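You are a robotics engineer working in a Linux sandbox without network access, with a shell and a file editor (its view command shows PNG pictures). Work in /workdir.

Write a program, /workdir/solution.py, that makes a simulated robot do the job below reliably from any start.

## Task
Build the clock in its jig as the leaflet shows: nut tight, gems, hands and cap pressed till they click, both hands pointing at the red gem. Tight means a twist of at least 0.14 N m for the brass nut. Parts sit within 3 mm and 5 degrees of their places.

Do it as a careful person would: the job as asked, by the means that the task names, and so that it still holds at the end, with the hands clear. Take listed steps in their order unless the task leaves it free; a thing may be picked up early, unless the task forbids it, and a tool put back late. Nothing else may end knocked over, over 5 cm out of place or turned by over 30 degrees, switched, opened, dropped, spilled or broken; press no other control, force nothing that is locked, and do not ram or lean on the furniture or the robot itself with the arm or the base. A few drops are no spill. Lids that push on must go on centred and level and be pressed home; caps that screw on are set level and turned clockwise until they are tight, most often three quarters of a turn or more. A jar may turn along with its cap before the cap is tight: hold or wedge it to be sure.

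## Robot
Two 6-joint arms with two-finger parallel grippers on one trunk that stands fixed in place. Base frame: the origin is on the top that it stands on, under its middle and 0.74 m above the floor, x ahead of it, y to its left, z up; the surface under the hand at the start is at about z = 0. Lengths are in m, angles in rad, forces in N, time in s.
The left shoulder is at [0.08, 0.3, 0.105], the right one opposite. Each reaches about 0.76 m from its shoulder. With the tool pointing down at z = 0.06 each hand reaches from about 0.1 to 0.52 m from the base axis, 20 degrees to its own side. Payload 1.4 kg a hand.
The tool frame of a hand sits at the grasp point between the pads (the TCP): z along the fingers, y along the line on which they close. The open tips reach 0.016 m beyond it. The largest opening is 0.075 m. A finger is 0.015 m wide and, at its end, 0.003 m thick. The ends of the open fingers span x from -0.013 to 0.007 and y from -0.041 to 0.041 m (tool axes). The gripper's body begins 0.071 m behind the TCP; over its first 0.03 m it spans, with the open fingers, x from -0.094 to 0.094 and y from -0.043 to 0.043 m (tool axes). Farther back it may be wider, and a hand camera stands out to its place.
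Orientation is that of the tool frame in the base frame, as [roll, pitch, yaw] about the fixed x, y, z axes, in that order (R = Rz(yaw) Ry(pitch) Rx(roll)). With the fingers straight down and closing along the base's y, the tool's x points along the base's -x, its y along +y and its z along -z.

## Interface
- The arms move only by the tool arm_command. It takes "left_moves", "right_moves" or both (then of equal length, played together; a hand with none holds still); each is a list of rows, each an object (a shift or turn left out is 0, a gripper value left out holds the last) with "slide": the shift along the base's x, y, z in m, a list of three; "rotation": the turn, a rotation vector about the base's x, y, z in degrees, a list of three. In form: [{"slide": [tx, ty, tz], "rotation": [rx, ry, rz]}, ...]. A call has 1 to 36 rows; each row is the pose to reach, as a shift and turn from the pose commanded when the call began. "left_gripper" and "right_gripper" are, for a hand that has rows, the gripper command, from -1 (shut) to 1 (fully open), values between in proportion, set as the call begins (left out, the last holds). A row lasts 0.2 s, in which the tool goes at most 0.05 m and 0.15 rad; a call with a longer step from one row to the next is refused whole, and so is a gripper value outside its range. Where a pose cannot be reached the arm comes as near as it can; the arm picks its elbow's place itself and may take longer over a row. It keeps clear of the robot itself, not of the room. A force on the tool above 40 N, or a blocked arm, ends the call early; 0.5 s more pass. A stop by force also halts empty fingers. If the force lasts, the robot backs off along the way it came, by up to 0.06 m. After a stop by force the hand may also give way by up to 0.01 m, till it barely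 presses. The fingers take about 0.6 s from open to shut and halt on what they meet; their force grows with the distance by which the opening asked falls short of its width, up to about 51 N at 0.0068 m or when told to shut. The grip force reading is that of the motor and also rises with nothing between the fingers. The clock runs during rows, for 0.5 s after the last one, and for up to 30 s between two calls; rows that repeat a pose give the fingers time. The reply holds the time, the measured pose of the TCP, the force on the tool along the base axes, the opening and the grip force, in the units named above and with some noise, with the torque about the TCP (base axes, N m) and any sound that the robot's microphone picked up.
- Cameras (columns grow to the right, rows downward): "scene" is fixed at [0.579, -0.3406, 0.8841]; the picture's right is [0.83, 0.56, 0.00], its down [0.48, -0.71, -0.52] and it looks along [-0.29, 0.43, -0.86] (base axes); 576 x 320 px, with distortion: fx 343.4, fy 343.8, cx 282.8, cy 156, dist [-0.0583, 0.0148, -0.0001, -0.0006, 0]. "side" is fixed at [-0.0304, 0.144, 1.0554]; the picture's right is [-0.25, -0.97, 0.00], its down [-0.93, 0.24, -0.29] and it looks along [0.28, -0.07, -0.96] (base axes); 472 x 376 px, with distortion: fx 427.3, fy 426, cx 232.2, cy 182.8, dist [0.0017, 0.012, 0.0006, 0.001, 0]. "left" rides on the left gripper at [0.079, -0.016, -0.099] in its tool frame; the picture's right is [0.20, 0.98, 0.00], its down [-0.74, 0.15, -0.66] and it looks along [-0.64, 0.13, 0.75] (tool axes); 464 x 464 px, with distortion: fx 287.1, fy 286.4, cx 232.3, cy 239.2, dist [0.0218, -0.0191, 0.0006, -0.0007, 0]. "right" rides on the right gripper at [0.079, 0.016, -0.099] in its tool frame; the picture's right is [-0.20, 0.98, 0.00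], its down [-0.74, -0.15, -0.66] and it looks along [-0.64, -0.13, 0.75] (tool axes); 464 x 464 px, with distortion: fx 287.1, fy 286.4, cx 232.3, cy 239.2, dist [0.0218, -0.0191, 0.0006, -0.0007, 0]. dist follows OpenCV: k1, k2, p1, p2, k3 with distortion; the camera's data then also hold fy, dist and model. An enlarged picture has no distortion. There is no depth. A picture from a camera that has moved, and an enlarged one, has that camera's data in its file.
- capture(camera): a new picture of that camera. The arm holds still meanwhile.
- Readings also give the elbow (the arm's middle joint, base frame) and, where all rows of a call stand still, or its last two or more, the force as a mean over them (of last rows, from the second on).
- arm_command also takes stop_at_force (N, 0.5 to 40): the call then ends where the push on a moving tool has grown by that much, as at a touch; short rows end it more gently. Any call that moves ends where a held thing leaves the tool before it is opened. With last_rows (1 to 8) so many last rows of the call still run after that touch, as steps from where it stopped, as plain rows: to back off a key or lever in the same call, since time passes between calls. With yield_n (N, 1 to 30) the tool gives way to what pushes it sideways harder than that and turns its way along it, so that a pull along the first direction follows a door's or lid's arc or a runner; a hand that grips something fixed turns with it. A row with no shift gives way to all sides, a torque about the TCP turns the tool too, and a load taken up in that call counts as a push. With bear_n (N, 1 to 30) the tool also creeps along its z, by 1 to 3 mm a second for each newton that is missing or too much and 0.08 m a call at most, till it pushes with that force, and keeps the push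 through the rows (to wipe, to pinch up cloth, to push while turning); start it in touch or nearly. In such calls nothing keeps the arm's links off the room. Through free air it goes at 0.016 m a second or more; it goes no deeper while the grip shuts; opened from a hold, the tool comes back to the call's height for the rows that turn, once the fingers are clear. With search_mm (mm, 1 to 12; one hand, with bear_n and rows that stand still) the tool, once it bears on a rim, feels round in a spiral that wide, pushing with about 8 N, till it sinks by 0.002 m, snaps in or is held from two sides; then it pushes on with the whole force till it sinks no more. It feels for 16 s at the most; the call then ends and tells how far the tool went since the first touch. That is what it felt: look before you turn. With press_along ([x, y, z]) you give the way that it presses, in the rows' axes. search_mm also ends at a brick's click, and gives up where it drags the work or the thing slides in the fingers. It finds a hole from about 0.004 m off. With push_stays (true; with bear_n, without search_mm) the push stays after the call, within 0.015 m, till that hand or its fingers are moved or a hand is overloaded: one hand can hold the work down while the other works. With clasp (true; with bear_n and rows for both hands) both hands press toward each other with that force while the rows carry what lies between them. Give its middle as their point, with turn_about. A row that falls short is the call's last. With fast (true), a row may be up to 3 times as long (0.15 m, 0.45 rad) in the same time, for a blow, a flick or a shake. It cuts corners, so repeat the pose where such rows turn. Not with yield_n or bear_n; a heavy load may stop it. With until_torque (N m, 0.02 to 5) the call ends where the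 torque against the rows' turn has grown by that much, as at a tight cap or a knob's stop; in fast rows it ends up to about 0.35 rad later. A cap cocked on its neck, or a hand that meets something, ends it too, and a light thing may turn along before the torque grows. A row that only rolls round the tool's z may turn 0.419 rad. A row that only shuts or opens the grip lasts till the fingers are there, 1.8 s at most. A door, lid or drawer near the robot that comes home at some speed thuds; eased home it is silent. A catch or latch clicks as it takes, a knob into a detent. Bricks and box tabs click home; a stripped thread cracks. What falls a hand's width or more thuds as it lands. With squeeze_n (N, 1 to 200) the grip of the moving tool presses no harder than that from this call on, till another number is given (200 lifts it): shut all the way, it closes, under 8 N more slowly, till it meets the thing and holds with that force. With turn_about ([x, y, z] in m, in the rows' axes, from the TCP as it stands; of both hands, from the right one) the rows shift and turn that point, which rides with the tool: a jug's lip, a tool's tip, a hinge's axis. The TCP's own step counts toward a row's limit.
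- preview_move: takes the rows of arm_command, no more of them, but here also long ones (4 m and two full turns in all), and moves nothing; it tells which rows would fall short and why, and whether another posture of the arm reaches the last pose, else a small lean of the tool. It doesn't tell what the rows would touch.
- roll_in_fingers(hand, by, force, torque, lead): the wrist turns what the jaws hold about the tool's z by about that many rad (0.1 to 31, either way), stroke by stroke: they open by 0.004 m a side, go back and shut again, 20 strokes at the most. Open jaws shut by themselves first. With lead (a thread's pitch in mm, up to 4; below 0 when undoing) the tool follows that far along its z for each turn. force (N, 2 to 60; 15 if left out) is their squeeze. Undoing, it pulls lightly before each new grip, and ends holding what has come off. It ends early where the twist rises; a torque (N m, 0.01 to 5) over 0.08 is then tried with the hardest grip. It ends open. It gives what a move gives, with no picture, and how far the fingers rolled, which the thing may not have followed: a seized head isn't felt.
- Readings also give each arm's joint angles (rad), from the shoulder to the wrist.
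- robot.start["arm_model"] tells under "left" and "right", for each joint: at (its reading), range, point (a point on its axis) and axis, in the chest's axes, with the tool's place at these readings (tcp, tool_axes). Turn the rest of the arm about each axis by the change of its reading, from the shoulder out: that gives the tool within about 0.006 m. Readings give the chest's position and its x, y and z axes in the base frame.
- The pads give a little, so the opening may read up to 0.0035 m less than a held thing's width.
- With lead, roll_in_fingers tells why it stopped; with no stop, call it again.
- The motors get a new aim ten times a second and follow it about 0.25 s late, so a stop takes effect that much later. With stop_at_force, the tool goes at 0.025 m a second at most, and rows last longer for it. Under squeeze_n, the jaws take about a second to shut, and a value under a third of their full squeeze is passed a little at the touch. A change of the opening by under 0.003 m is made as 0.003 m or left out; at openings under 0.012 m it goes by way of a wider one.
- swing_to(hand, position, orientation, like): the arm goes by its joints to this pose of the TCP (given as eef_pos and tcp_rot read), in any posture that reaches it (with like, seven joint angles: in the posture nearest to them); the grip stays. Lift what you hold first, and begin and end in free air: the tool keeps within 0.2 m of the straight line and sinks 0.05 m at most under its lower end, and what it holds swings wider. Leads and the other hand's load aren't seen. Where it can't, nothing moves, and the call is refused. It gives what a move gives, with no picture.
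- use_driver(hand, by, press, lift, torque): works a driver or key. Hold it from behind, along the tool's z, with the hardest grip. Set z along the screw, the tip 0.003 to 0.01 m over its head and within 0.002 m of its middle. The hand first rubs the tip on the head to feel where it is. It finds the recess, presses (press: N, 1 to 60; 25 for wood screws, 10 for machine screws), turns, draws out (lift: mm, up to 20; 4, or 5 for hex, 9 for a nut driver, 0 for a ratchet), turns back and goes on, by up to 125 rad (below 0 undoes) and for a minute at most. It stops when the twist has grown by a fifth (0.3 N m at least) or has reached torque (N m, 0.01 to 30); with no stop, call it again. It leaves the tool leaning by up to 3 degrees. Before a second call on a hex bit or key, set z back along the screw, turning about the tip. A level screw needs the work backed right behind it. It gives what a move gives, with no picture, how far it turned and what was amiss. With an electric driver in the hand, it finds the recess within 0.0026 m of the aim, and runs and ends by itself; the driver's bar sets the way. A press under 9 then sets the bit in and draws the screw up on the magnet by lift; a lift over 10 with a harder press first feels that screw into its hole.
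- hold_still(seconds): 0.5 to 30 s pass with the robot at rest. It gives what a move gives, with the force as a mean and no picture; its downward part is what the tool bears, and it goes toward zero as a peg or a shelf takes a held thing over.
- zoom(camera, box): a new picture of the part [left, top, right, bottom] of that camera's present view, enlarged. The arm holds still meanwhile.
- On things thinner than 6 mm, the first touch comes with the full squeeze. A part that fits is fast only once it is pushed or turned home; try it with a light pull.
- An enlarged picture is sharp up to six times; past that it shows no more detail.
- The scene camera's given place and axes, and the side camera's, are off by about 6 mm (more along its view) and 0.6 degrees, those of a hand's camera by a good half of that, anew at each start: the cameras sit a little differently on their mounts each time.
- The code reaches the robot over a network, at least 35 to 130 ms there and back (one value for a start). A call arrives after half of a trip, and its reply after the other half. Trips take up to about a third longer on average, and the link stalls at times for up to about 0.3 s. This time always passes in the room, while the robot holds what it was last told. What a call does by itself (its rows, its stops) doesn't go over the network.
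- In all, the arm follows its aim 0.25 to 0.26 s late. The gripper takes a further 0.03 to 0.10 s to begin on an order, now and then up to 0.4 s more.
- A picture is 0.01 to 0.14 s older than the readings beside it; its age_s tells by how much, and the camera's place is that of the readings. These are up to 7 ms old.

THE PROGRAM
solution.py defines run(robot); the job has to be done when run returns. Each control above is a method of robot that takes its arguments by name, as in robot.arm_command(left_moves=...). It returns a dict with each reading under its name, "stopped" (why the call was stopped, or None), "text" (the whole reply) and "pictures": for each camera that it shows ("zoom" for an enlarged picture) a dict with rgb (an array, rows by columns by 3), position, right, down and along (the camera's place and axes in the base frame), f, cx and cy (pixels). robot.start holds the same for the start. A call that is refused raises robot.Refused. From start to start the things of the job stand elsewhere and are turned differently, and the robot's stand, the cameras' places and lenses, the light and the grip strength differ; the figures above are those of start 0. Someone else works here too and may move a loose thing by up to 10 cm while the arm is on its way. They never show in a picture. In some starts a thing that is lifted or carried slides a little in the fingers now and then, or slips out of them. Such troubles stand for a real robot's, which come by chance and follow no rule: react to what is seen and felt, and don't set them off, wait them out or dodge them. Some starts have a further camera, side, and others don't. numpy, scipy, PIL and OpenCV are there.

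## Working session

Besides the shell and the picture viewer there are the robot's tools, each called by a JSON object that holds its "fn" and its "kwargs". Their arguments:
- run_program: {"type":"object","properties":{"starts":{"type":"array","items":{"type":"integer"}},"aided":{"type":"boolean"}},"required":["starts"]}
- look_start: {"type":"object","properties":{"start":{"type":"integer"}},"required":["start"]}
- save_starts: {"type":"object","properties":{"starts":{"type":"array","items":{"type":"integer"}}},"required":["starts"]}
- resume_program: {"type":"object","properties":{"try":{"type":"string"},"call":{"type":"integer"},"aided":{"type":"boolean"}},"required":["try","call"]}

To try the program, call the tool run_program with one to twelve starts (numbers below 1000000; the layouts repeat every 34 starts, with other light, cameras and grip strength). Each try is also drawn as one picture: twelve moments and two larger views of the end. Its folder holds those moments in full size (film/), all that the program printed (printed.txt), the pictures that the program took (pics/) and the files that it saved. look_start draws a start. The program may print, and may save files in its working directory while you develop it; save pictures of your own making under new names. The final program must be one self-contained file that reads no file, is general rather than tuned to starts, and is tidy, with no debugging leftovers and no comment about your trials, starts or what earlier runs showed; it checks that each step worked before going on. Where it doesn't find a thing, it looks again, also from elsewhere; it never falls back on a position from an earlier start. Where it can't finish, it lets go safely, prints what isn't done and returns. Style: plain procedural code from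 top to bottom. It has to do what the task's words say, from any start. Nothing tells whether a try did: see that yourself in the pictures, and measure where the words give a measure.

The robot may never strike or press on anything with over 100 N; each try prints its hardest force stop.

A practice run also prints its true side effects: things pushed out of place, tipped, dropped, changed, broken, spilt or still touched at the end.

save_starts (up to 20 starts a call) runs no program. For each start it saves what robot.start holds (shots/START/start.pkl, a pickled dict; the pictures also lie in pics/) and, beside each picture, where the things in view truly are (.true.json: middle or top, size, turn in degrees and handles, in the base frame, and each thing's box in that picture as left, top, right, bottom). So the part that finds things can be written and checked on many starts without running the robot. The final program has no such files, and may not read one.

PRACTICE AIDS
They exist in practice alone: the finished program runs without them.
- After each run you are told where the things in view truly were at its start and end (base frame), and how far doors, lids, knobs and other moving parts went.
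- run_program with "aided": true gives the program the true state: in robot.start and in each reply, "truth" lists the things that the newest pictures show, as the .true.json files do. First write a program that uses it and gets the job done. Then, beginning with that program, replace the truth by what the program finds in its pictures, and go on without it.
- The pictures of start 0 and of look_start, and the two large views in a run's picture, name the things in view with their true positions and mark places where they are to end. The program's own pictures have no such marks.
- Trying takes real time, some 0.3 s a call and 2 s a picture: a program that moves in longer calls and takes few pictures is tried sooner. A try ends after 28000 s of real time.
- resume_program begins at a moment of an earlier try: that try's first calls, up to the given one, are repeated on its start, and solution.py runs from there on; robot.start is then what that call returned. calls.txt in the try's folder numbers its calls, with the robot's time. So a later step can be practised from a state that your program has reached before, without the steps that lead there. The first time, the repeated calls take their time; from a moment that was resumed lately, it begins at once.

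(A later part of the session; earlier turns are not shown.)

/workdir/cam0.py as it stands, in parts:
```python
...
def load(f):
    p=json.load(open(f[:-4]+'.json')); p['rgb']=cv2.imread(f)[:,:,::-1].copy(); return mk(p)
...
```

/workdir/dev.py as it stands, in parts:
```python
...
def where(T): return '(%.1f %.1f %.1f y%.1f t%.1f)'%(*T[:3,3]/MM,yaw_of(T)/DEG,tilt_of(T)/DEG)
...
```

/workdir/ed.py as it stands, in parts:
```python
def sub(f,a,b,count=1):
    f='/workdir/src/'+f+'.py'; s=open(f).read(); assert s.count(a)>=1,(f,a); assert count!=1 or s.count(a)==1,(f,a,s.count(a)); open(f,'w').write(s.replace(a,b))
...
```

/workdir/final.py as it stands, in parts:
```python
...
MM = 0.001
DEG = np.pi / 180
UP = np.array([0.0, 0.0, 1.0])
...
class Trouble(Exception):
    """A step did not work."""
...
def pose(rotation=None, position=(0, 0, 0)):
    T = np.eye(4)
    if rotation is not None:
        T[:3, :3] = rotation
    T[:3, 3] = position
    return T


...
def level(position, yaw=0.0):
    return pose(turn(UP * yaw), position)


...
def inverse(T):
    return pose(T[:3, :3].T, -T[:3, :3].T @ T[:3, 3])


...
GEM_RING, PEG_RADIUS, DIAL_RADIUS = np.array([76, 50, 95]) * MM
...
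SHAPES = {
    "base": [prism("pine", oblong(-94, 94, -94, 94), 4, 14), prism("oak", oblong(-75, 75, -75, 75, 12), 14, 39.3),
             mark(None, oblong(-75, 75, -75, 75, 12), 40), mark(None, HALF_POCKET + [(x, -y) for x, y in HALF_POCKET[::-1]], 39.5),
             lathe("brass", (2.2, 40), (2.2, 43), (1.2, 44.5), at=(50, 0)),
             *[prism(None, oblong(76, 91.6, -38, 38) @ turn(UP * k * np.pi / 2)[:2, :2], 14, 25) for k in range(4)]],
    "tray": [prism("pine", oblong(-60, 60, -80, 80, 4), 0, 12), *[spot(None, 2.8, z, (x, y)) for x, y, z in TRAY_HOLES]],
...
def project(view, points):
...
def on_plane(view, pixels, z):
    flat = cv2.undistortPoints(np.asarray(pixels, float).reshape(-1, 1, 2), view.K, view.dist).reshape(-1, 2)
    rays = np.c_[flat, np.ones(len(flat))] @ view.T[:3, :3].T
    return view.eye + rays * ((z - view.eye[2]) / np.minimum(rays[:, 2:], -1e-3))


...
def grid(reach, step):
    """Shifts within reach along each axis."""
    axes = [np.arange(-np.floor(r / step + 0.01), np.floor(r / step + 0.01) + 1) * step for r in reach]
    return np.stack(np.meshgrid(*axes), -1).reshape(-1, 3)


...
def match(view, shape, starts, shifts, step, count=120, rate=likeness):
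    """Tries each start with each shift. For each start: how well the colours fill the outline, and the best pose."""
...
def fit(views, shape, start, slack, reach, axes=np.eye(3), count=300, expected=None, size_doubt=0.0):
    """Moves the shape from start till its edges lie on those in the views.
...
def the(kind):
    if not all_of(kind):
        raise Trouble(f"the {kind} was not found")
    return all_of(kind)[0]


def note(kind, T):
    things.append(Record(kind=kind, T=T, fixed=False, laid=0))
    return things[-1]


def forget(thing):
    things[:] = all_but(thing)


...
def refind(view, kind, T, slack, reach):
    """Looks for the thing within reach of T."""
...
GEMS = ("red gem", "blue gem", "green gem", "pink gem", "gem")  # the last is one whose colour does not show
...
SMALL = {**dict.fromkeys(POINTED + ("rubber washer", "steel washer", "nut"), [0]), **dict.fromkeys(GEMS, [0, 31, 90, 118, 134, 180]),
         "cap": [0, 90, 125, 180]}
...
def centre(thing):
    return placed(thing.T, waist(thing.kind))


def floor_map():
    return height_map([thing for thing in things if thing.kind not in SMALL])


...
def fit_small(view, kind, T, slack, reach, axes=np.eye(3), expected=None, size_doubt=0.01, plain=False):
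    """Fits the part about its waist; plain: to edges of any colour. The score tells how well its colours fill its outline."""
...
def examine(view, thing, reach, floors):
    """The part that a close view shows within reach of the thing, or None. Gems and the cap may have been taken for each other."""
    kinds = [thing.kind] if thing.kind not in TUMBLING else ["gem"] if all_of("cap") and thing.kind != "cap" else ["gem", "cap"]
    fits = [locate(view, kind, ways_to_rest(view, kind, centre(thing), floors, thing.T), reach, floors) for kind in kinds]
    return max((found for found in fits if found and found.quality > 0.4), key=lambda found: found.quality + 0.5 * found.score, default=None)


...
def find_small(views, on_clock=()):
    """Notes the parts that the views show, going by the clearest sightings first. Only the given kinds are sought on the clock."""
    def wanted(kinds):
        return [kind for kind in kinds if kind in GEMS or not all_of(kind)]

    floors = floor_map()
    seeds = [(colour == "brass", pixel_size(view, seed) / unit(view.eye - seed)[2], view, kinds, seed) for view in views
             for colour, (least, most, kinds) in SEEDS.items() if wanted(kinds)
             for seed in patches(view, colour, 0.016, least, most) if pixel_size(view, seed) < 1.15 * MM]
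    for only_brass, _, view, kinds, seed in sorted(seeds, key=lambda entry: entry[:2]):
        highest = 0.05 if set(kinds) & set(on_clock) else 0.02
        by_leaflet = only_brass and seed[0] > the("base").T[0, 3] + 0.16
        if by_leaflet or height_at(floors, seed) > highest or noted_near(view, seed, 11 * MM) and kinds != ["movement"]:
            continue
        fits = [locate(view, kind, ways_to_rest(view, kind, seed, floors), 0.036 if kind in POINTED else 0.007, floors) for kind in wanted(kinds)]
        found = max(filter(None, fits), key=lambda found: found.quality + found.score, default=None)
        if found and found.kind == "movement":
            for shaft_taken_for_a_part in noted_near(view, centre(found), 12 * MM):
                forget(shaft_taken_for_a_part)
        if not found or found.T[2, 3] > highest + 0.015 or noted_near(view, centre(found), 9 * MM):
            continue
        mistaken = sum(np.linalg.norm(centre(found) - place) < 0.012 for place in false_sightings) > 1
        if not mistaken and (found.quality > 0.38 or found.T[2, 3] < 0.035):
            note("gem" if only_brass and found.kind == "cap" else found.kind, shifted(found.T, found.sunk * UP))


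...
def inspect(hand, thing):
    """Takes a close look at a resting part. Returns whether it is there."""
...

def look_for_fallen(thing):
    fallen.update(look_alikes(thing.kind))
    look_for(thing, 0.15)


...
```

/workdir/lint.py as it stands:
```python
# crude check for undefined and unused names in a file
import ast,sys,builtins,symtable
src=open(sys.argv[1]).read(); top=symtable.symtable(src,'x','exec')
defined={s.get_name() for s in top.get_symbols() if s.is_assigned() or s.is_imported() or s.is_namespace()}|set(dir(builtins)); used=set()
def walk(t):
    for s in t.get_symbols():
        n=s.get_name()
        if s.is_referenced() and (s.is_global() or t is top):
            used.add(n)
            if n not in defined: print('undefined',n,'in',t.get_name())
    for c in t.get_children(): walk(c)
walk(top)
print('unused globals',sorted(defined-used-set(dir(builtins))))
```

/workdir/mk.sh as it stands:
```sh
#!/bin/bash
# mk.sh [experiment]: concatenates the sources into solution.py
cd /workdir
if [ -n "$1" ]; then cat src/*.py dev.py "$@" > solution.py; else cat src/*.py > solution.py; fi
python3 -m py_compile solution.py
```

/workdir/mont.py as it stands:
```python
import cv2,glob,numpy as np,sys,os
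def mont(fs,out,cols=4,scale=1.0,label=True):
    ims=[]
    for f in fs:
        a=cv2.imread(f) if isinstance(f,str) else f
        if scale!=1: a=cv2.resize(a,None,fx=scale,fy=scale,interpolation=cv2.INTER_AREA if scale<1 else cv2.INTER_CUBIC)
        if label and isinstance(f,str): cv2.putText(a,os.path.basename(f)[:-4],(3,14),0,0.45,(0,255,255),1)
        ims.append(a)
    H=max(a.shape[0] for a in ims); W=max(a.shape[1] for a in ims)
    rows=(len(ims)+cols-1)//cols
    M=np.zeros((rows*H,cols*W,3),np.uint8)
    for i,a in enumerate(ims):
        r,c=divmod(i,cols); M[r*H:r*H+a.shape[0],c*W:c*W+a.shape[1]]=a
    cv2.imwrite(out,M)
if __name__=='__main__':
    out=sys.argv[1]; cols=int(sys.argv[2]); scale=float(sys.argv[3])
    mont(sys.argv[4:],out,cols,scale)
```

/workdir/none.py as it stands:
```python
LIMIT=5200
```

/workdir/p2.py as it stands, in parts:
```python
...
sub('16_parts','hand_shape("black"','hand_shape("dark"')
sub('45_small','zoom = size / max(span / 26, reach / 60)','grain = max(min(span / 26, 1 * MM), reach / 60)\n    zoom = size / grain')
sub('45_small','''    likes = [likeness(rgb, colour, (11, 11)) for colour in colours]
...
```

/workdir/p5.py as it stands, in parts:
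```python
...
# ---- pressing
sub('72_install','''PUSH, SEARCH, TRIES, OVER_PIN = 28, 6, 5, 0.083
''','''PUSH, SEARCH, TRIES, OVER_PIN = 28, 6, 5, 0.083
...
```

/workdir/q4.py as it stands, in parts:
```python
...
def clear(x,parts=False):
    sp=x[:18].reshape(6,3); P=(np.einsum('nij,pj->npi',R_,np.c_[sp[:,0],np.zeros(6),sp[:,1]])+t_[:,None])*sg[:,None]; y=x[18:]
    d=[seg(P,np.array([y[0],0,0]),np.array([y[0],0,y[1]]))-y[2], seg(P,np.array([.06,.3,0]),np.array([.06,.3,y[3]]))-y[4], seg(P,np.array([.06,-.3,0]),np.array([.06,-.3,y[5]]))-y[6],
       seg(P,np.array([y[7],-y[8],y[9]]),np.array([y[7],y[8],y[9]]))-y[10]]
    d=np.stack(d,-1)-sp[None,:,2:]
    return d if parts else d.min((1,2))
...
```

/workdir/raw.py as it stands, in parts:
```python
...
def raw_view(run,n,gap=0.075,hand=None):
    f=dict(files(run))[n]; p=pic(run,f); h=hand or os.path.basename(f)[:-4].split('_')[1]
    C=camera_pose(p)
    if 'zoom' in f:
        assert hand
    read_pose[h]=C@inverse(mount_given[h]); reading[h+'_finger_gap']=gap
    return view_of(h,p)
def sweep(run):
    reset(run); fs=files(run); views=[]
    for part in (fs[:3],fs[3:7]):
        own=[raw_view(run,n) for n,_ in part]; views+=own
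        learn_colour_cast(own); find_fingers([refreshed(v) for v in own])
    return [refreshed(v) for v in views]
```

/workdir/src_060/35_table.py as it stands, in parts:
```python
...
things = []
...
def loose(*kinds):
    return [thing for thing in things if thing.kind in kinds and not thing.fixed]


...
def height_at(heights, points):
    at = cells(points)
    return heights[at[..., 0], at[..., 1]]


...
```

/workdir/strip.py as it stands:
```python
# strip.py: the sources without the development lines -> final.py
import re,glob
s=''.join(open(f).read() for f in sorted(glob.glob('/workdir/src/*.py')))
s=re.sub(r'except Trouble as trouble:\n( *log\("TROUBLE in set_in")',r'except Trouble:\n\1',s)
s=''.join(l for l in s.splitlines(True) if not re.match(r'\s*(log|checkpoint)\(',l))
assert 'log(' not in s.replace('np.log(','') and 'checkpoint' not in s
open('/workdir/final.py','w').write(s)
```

```bash
cd /workdir && ./mk.sh none.py && cat > z32.py <<'EOF'
from raw import *
import raw
raw.start_of=lambda run: pickle.load(open(sorted(glob.glob('/workdir/shots/*/start.pkl'))[0],'rb'))
run='060_start201'; sweep(run)
d=note('dial',level((.337,.181,.04),0)); d=the('dial'); d.fixed=True
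for a,b in ((425,426),(427,428)):
    v=raw_view(run,a,.025); f=refind(v,'dial',d.T,[4*DEG]*3+[.02]*3,.03); print('dial',f.quality,where(f.T))
    seat=f.T@level((GEM_RING,0,.004)); z=raw_view(run,b,.025,'left')
    for kind,plain in (('red gem',False),('gem',False),('gem',True)):
      for h in (0,4):
        g=fit_small(z,kind,seat@pose(None,UP*h*MM),[5*DEG]*3+[2*MM,2*MM,3*MM],2*MM,plain=plain); print(b,kind,plain,h,where(inverse(seat)@g.T),round(g.quality,2),round(g.score,2))
EOF
python3 z32.py 2>&1 | tail -16; grep -h "lies .* gem\|lies cap" runs/056*/log.txt | awk '{print $(NF-1)}' | sort -n | awk '{a[NR]=$1} END{print NR,a[1],a[int(NR*.03)+1],a[int(NR*.1)],a[int(NR*.25)],a[int(NR/2)]}'; grep -h "placed" runs/056*/log.txt | awk '{print $NF}' | sort | uniq -c
```

```text
Traceback (most recent call last):
  File "/workdir/z32.py", line 7, in <module>
    v=raw_view(run,a,.025); f=refind(v,'dial',d.T,[4*DEG]*3+[.02]*3,.03); print('dial',f.quality,where(f.T))
                                                                                       ^^^^^^^^^
AttributeError: 'NoneType' object has no attribute 'quality'
151 0.56 0.59 0.62 0.65 0.68
    142 True
```

```bash
cd /workdir && cat > z32.py <<'EOF'
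from raw import *
import raw
raw.start_of=lambda run: pickle.load(open(sorted(glob.glob('/workdir/shots/*/start.pkl'))[0],'rb'))
run='060_start201'; sweep(run)
T0=level((.337,.181,.04),0); S=SHAPES['dial']; tiles=[]
for a,b in ((425,426),(427,428)):
    v=raw_view(run,a,.025)
    st=match(v,S,[level((.337,.181,.04+dz),y*DEG) for dz in(-.012,-.006,0,.006,.012) for y in (-4,0,4)],grid([.04,.04,0],2*MM),2*MM)
    f=max((fit([v],S,T,[4*DEG]*3+[.01]*3,4*MM) for _,T in st[:4]),key=lambda f:f.quality); print('dial',f.quality,where(f.T))
    seat=f.T@level((GEM_RING,0,.004)); z=raw_view(run,b,.025,'left')
    for kind,plain in (('red gem',False),('gem',False),('gem',True)):
      for h in (0,4):
        g=fit_small(z,kind,seat@pose(None,UP*h*MM),[5*DEG]*3+[2*MM,2*MM,3*MM],2*MM,plain=plain); print(b,kind,plain,h,where(inverse(seat)@g.T),round(g.quality,2),round(g.score,2))
    tiles.append(z.raw[:,:,::-1].astype(np.uint8))
cv2.imwrite('v/b.png',np.hstack(tiles))
EOF
python3 z32.py 2>&1 | tail -16
```

```text
dial 0.5177683106997217 (333.9 182.7 41.3 y1.7 t3.3)
426 red gem False 0 (-0.8 -1.5 4.6 y-6.8 t23.1) 0.7 0.83
426 red gem False 4 (-1.5 -1.2 5.7 y-9.3 t23.0) 0.7 0.83
426 gem False 0 (-1.0 -1.4 5.0 y-2.9 t22.9) 0.77 0.86
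426 gem False 4 (-1.6 -1.1 6.0 y-3.5 t22.7) 0.77 0.85
426 gem True 0 (3.2 -1.0 1.0 y-7.0 t28.6) 0.39 -0.03
426 gem True 4 (-1.0 -1.2 4.9 y2.7 t21.6) 0.74 0.88
dial 0.49482750613558785 (333.6 182.7 41.1 y1.8 t3.2)
428 red gem False 0 (-0.5 -1.6 4.6 y-9.0 t22.9) 0.7 0.83
428 red gem False 4 (-1.3 -1.3 5.7 y-7.2 t22.9) 0.69 0.82
428 gem False 0 (-0.8 -1.5 5.0 y-10.7 t22.9) 0.77 0.87
428 gem False 4 (-1.5 -1.2 6.2 y-6.5 t22.5) 0.76 0.84
428 gem True 0 (1.8 -0.4 1.4 y-2.1 t23.8) 0.37 -0.07
428 gem True 4 (-0.8 -1.4 5.0 y-5.4 t21.6) 0.74 0.87
```

View /workdir/v/b.png

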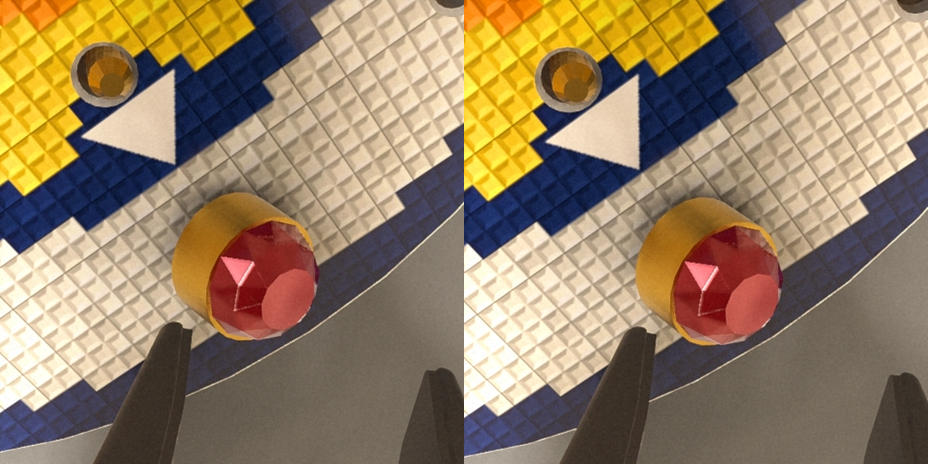

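```bash
cd /workdir && cat > z33.py <<'EOF'
from raw import *
import raw
raw.start_of=lambda run: pickle.load(open(sorted(glob.glob('/workdir/shots/*/start.pkl'))[0],'rb'))
run='060_start201'; sweep(run); S=SHAPES['dial']
def scene(a):
    v=raw_view(run,a,.025)
    st=match(v,S,[level((.337,.181,.04+dz),y*DEG) for dz in(-.012,-.006,0,.006,.012) for y in (-4,0,4)],grid([.04,.04,0],2*MM),2*MM)
    f=max((fit([v],S,T,[4*DEG]*3+[.01]*3,4*MM) for _,T in st[:4]),key=lambda f:f.quality)
    D=level((.337,.181,.04)); C=D@inverse(f.T); things.clear()
    for k,T in (('base',level((.337,.181,0))),('dial',D),('movement',level((.337,.181,.02))),('rubber washer',level((.337,.181,.036))),('steel washer',level((.337,.181,.044))),('nut',level((.337,.181,.046)))):
        note(k,T); things[-1].fixed=True
    for k in ('hour hand','minute hand','cap'): note(k,level((.48,-.1,.02)))
    return v,C,f.quality
def moved(v,C): v.T=C@v.T; v.tool=C@v.tool; v.eye=v.T[:3,3]; return v
true=np.array([.413,.181,.052]); out=[]
for a in (430,432,434,436,438,441,443,445,449,451,458,460,468,474,531,564):
    v,C,q=scene(a); find_small([moved(v,C)],{'red gem','gem'})
    out.append((a,round(q,1),[int(np.linalg.norm(centre(t)-true)/MM) for t in loose('red gem','gem','pink gem') if np.linalg.norm(centre(t)-true)<.11]))
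print(' '.join('%d(%.1f)%s'%o for o in out))
v,C,q=scene(427); z=moved(raw_view(run,428,.025,'left'),C); note('red gem',level((.413,.181,.044)))
f=examine(z,things[-1],.013,floor_map()); print(f and (f.kind,where(f.T),f.quality,f.sunk))
EOF
python3 z33.py 2>&1 | tail -3
cat > /tmp/e.py <<'EOF'
from ed import *
sub('10_geometry','''    return pose(T[:3, :3].T, -T[:3, :3].T @ T[:3, 3])
''','''    """The full inverse: with the transposed rotation, rounding errors would grow in a pose that is corrected over and over."""
    return np.linalg.inv(T)
''')
sub('45_small','''        by_leaflet = only_brass''','''        over_dial = on_plane(view, project(view, seed), 0.05)[0]
        if 0.035 < height_at(floors, over_dial) < highest:
            seed = over_dial
        by_leaflet = only_brass''')
sub('72_install','''        look_for_fallen(thing)
        raise Trouble(f"the {thing.kind} is not home")''','''        if thing.kind not in GEMS or not inspect(hand, thing):
            look_for_fallen(thing)
        raise Trouble(f"the {thing.kind} is not home")''')
EOF
PYTHONPATH=. python3 /tmp/e.py; ./mk.sh none.py; python3 z33.py 2>&1 | tail -3; grep -n "inverse(" src/*.py | grep -o "inverse([^()]*\(([^()]*)\)*[^()]*)" | sort | uniq -c | sort -rn | awk '{$1="";print}' | tr '\n' ';'; sed -n 1,100p src/35_table.py
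```

```text
    f=dict(files(run))[n]; p=pic(run,f); h=hand or os.path.basename(f)[:-4].split('_')[1]
      ~~~~~~~~~~~~~~~~^^^
KeyError: 474
    f=dict(files(run))[n]; p=pic(run,f); h=hand or os.path.basename(f)[:-4].split('_')[1]
      ~~~~~~~~~~~~~~~~^^^
KeyError: 474
 inverse(seat_of(step)); inverse(view.tool); inverse(seat); inverse(T); inverse(view.T); inverse(tool(hand)); inverse(thing.T); inverse(plate.T); inverse(inside); inverse(correction); inverse(tool("left")); inverse(the("base").T); inverse(rim_grasp(angle, slant, 0)); inverse(read_pose[hand]); inverse(over_nut(0)); inverse(offset); inverse(host.T); inverse(held.pick.inside); inverse(held.inside); inverse(found.T); inverse(foot_of(hand, arm_error[hand])); inverse(G);

# ---------------------------------------------------------------- what lies on the table, as a map of heights

MAP_CORNER, MAP_CELLS = np.array([-0.2, -0.9]), (1100, 1800)
POSTS = [(-32, 81), (-32, 31), (-32, -19), (-32, -69), (28, 86), (28, -14)]
ROBOT_FEET = [lathe(None, (52, 0), (52, 30)), lathe(None, (35, 0), (35, 400)), prism(None, oblong(-190, -15, -90, 90), 0, 400),
              *[piece for y in (300, -300) for piece in (prism(None, oblong(20, 100, y - 102, y + 102), 0, 5), lathe(None, (48, 0), (48, 400), at=(60, y)))]]
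# What stands with a thing without being part of its shape. The leaflet leans behind the jig, the lantern kit stands to its right.
AROUND = {
    "base": [prism(None, oblong(-12, 12, -117, 117), 0, 3), *[lathe(None, (5, 3), (5, 6), at=(0, y)) for y in (-107, 107)],
             *[prism(None, oblong(195 + 0.3 * z, 400, -190, 290), 0, z + 10) for z in range(0, 300, 10)],
             *[prism(None, oblong(near, 400, -900, side), 0, top) for near, side, top in ((-80, -437, 18), (-70, -451, 135), (110, -451, 175))]],
    "board": [lathe(None, (6, 8), (6, 18), at=at) for at in POSTS],
}

things = []


def all_of(kind):
    return [thing for thing in things if thing.kind == kind]


def loose(*kinds):
    return [thing for thing in things if thing.kind in kinds and not thing.fixed]


def all_but(thing):
    return [rest for rest in things if rest is not thing]


def the(kind):
    if not all_of(kind):
        raise Trouble(f"the {kind} was not found")
    return all_of(kind)[0]


def note(kind, T):
    things.append(Record(kind=kind, T=T, fixed=False, laid=0))
    return things[-1]


def forget(thing):
    things[:] = all_but(thing)


def cells(points):
    return np.clip(np.round((np.asarray(points)[..., :2] - MAP_CORNER) / MM), 0, np.array(MAP_CELLS) - 1).astype(np.int32)


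def height_map(among, widen=0.0):
    """The greatest height over each square mm, with every outline widened."""
    bodies = [piece.points for piece in ROBOT_FEET] + [
        placed(thing.T, piece.points) for thing in among for piece in SHAPES[thing.kind] + AROUND.get(thing.kind, []) if piece.planes is not None]
    heights = np.zeros(MAP_CELLS, np.float32)
    for points in sorted(bodies, key=lambda points: points[:, 2].max()):
        outline = cv2.convexHull(cells(points)[:, ::-1].copy())
        cv2.fillConvexPoly(heights, outline, points[:, 2].max())
        if widen:
            cv2.polylines(heights, [outline], True, points[:, 2].max(), int(2 * widen / MM))
    return heights


def height_at(heights, points):
    at = cells(points)
    return heights[at[..., 0], at[..., 1]]


def hidden(heights, eye, points):
    """Which of the points have something in front of them."""
    lines = points + np.arange(0.008, 0.13, 0.004)[:, None, None] * unit(eye - points)
    return np.any(lines[..., 2] < height_at(heights, lines), axis=0)
```

```bash
cd /workdir && sed -i 's/468,474,/468,476,/' z33.py && echo new && python3 z33.py 2>&1 | tail -3; cat src_060/*.py dev.py none.py > solution.py; echo old; python3 z33.py 2>&1 | tail -3; ./mk.sh none.py
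```

```text
new
430(0.5)[1] 432(0.5)[] 434(0.5)[1] 436(0.5)[] 438(0.6)[1] 441(0.5)[] 443(0.6)[1] 445(0.5)[] 449(0.5)[1] 451(0.5)[0] 458(0.5)[1] 460(0.5)[0] 468(0.6)[1] 476(0.5)[] 531(0.6)[0] 564(0.6)[1]
('red gem', '(412.1 179.5 48.9 y62.5 t23.8)', 0.7491727541373857, np.float64(-0.000951682799980051))
old
430(0.5)[1] 432(0.5)[] 434(0.5)[1] 436(0.5)[] 438(0.6)[1] 441(0.5)[] 443(0.6)[1] 445(0.5)[] 449(0.5)[1] 451(0.5)[0] 458(0.5)[1] 460(0.5)[0] 468(0.6)[1] 476(0.5)[] 531(0.6)[0] 564(0.6)[1]
('red gem', '(412.1 179.5 48.9 y62.5 t23.8)', 0.7491727541373857, np.float64(-0.000951682799980051))
```

```bash
cd /workdir && head -5 vis.py | cut -c1-220; mv src src_new && cp -r src_060 src && ./mk.sh none.py && echo old && python3 z33.py 2>&1 | tail -3; rm -r src && mv src_new src && ./mk.sh none.py; diff -r src src_060 | grep -c '^[<>]'
```

```text
# offline helpers: from vis import *
import glob,pickle,sys,time
exec(''.join(open(f).read() for f in sorted(glob.glob('/workdir/src/*.py'))))
from mont import mont
np.set_printoptions(precision=2,suppress=True,linewidth=170)
old
430(0.5)[53] 432(0.5)[] 434(0.5)[52] 436(0.5)[] 438(0.6)[50] 441(0.5)[] 443(0.6)[57] 445(0.5)[] 449(0.5)[57] 451(0.5)[59] 458(0.5)[56] 460(0.5)[59] 468(0.6)[80] 476(0.5)[] 531(0.6)[62] 564(0.6)[52]
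('red gem', '(412.1 179.5 48.9 y62.5 t23.8)', 0.7491727541373486, np.float64(-0.0009516828000406621))
9
```

```bash
cd /workdir && sed -n '1,/^def moved/p' z33.py > z34.py && cat >> z34.py <<'EOF'
for kinds in ({'blue gem','gem','pink gem','green gem'},{'cap','gem'},{'minute hand','hour hand'}):
  out=[]
  for a in (430,432,434,436,443,449,451,458,468,531,554,564,597):
    v,C,q=scene(a); note('red gem',level((.413,.181,.048))).fixed=True
    for t in loose(*kinds): forget(t)
    find_small([moved(v,C)],kinds)
    out+=[(a,t.kind,int(np.linalg.norm(centre(t)[:2]-[.337,.181])/MM),int(centre(t)[2]/MM)) for t in loose(*SMALL) if np.linalg.norm(centre(t)[:2]-[.337,.181])<.15]
  print(sorted(kinds),out)
EOF
mkdir -p /tmp/old && sed 's#/workdir/src/#/workdir/src_060/#' vis.py > /tmp/old/vis.py && cp raw.py mont.py z34.py /tmp/old/ && (python3 /tmp/old/z34.py > /tmp/old/out 2>&1 & python3 z34.py 2>&1 | tail -4; wait; echo old; tail -4 /tmp/old/out)
```

```text
['blue gem', 'gem', 'green gem', 'pink gem'] [(531, 'gem', 112, 8), (531, 'gem', 40, 53), (554, 'pink gem', 112, 8), (554, 'gem', 40, 53), (597, 'pink gem', 112, 8), (597, 'gem', 41, 53)]
['cap', 'gem'] [(531, 'gem', 112, 8), (554, 'pink gem', 112, 8), (597, 'pink gem', 112, 8)]
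['hour hand', 'minute hand'] [(531, 'gem', 112, 8), (554, 'pink gem', 112, 8), (597, 'pink gem', 112, 8)]
old
['blue gem', 'gem', 'green gem', 'pink gem'] [(531, 'gem', 112, 8), (531, 'gem', 40, 53), (554, 'pink gem', 112, 8), (554, 'gem', 40, 53), (597, 'pink gem', 112, 8), (597, 'gem', 41, 53)]
['cap', 'gem'] [(531, 'gem', 112, 8), (554, 'pink gem', 112, 8), (597, 'pink gem', 112, 8)]
['hour hand', 'minute hand'] [(531, 'gem', 112, 8), (554, 'pink gem', 112, 8), (597, 'pink gem', 112, 8)]
```

```bash
cd /workdir && python3 strip.py && cp final.py solution.py && python3 lint.py solution.py; cp -r src src_061; diff final_060.py solution.py; grep -n -i -E "log\(|checkpoint|open\(|pickle|truth|debug|trial|start [0-9]|earlier|sleep|TODO" solution.py; grep -n "#" solution.py | grep -v -- "-----" | sed 's/.*#/#/' | cut -c1-150
```

```text
unused globals ['_', 'run']
74c74,75
<     return pose(T[:3, :3].T, -T[:3, :3].T @ T[:3, 3])
---
>     """The full inverse: with the transposed rotation, rounding errors would grow in a pose that is corrected over and over."""
>     return np.linalg.inv(T)
1200a1202,1204
>         over_dial = on_plane(view, project(view, seed), 0.05)[0]
>         if 0.035 < height_at(floors, over_dial) < highest:
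>             seed = over_dial
2142c2146,2147
<         look_for_fallen(thing)
---
>         if thing.kind not in GEMS or not inspect(hand, thing):
>             look_for_fallen(thing)
406:        return standing_out(np.log(rgb.min(-1) + 0.05), window)
409:    v = np.log(np.maximum(v, 0.01))
411:               (v - float(np.log(dark + 0.002))) / 0.5, (float(np.log(bright)) - v) / 0.5]
417:    tone = np.log(rgb.min(-1) + 0.05) if colour == "pale" else -np.log(rgb.max(-1) + 0.05)
512:    tone = np.log(rgb + 0.12)
867:        grey = np.median(pixels[np.ptp(np.log(pixels / grey), axis=1) < 0.1], axis=0)
957:        tone = np.log(sample(view, project(view, spots).reshape(-1, 121, 2)).min(-1) + 0.05)
# of the six joints, then the turn and shift of the arm's foot
# how much higher the tool is than that says, where it stands now
# Hue and its spread in degrees; saturation where it starts, is full, and ends; brightness from and to (the table's is 1).
# the last two unknowns are how much blur swells all outlines, and how much larger the thing looks than it is
# What stands with a thing without being part of its shape. The leaflet leans behind the jig, the lantern kit stands to its right.
# Colour by which it is first spotted, height of that colour, height of its foot, turns to try in degrees, least quality of a fit.
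# half hidden, each looks like the other
# the last is one whose colour does not show
# The tilts in degrees at which the parts may rest.
# The colours by which parts are first spotted, with the least and most square mm of it and the kinds that it may be.
# Only points to aim the cameras at: what the sweep did not show is first looked for beside the jig, then searched for everywhere.
# Width between the pads, and how high over the part's underside the finger tips end, in mm; the squeeze in N.
# mm higher than that for a washer that lies flat: the tips then rest on its floor, and must be level to hold it
# degrees from straight ahead at which the camera sees a blade between the fingers
# a turn of more than half a circle has to go on the same way round
# how far from its true place the camera has seen a gripped part, in the tool frame
# a hub so far beyond the tips would not be held
# Ever wider ways over a seat on which a part is rubbed to find its hole, in mm ahead and to the left.
# The gap between the finger tips for pressing on a part, and the height of its top, in mm.
# it has dropped onto the thread
# N m
# On what a part goes, how it is lowered and checked, and in mm: how high its seat is on that, how far over the seat it enters, and is let go.
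# whatever has gone wrong, the hands are still to be cleared
```

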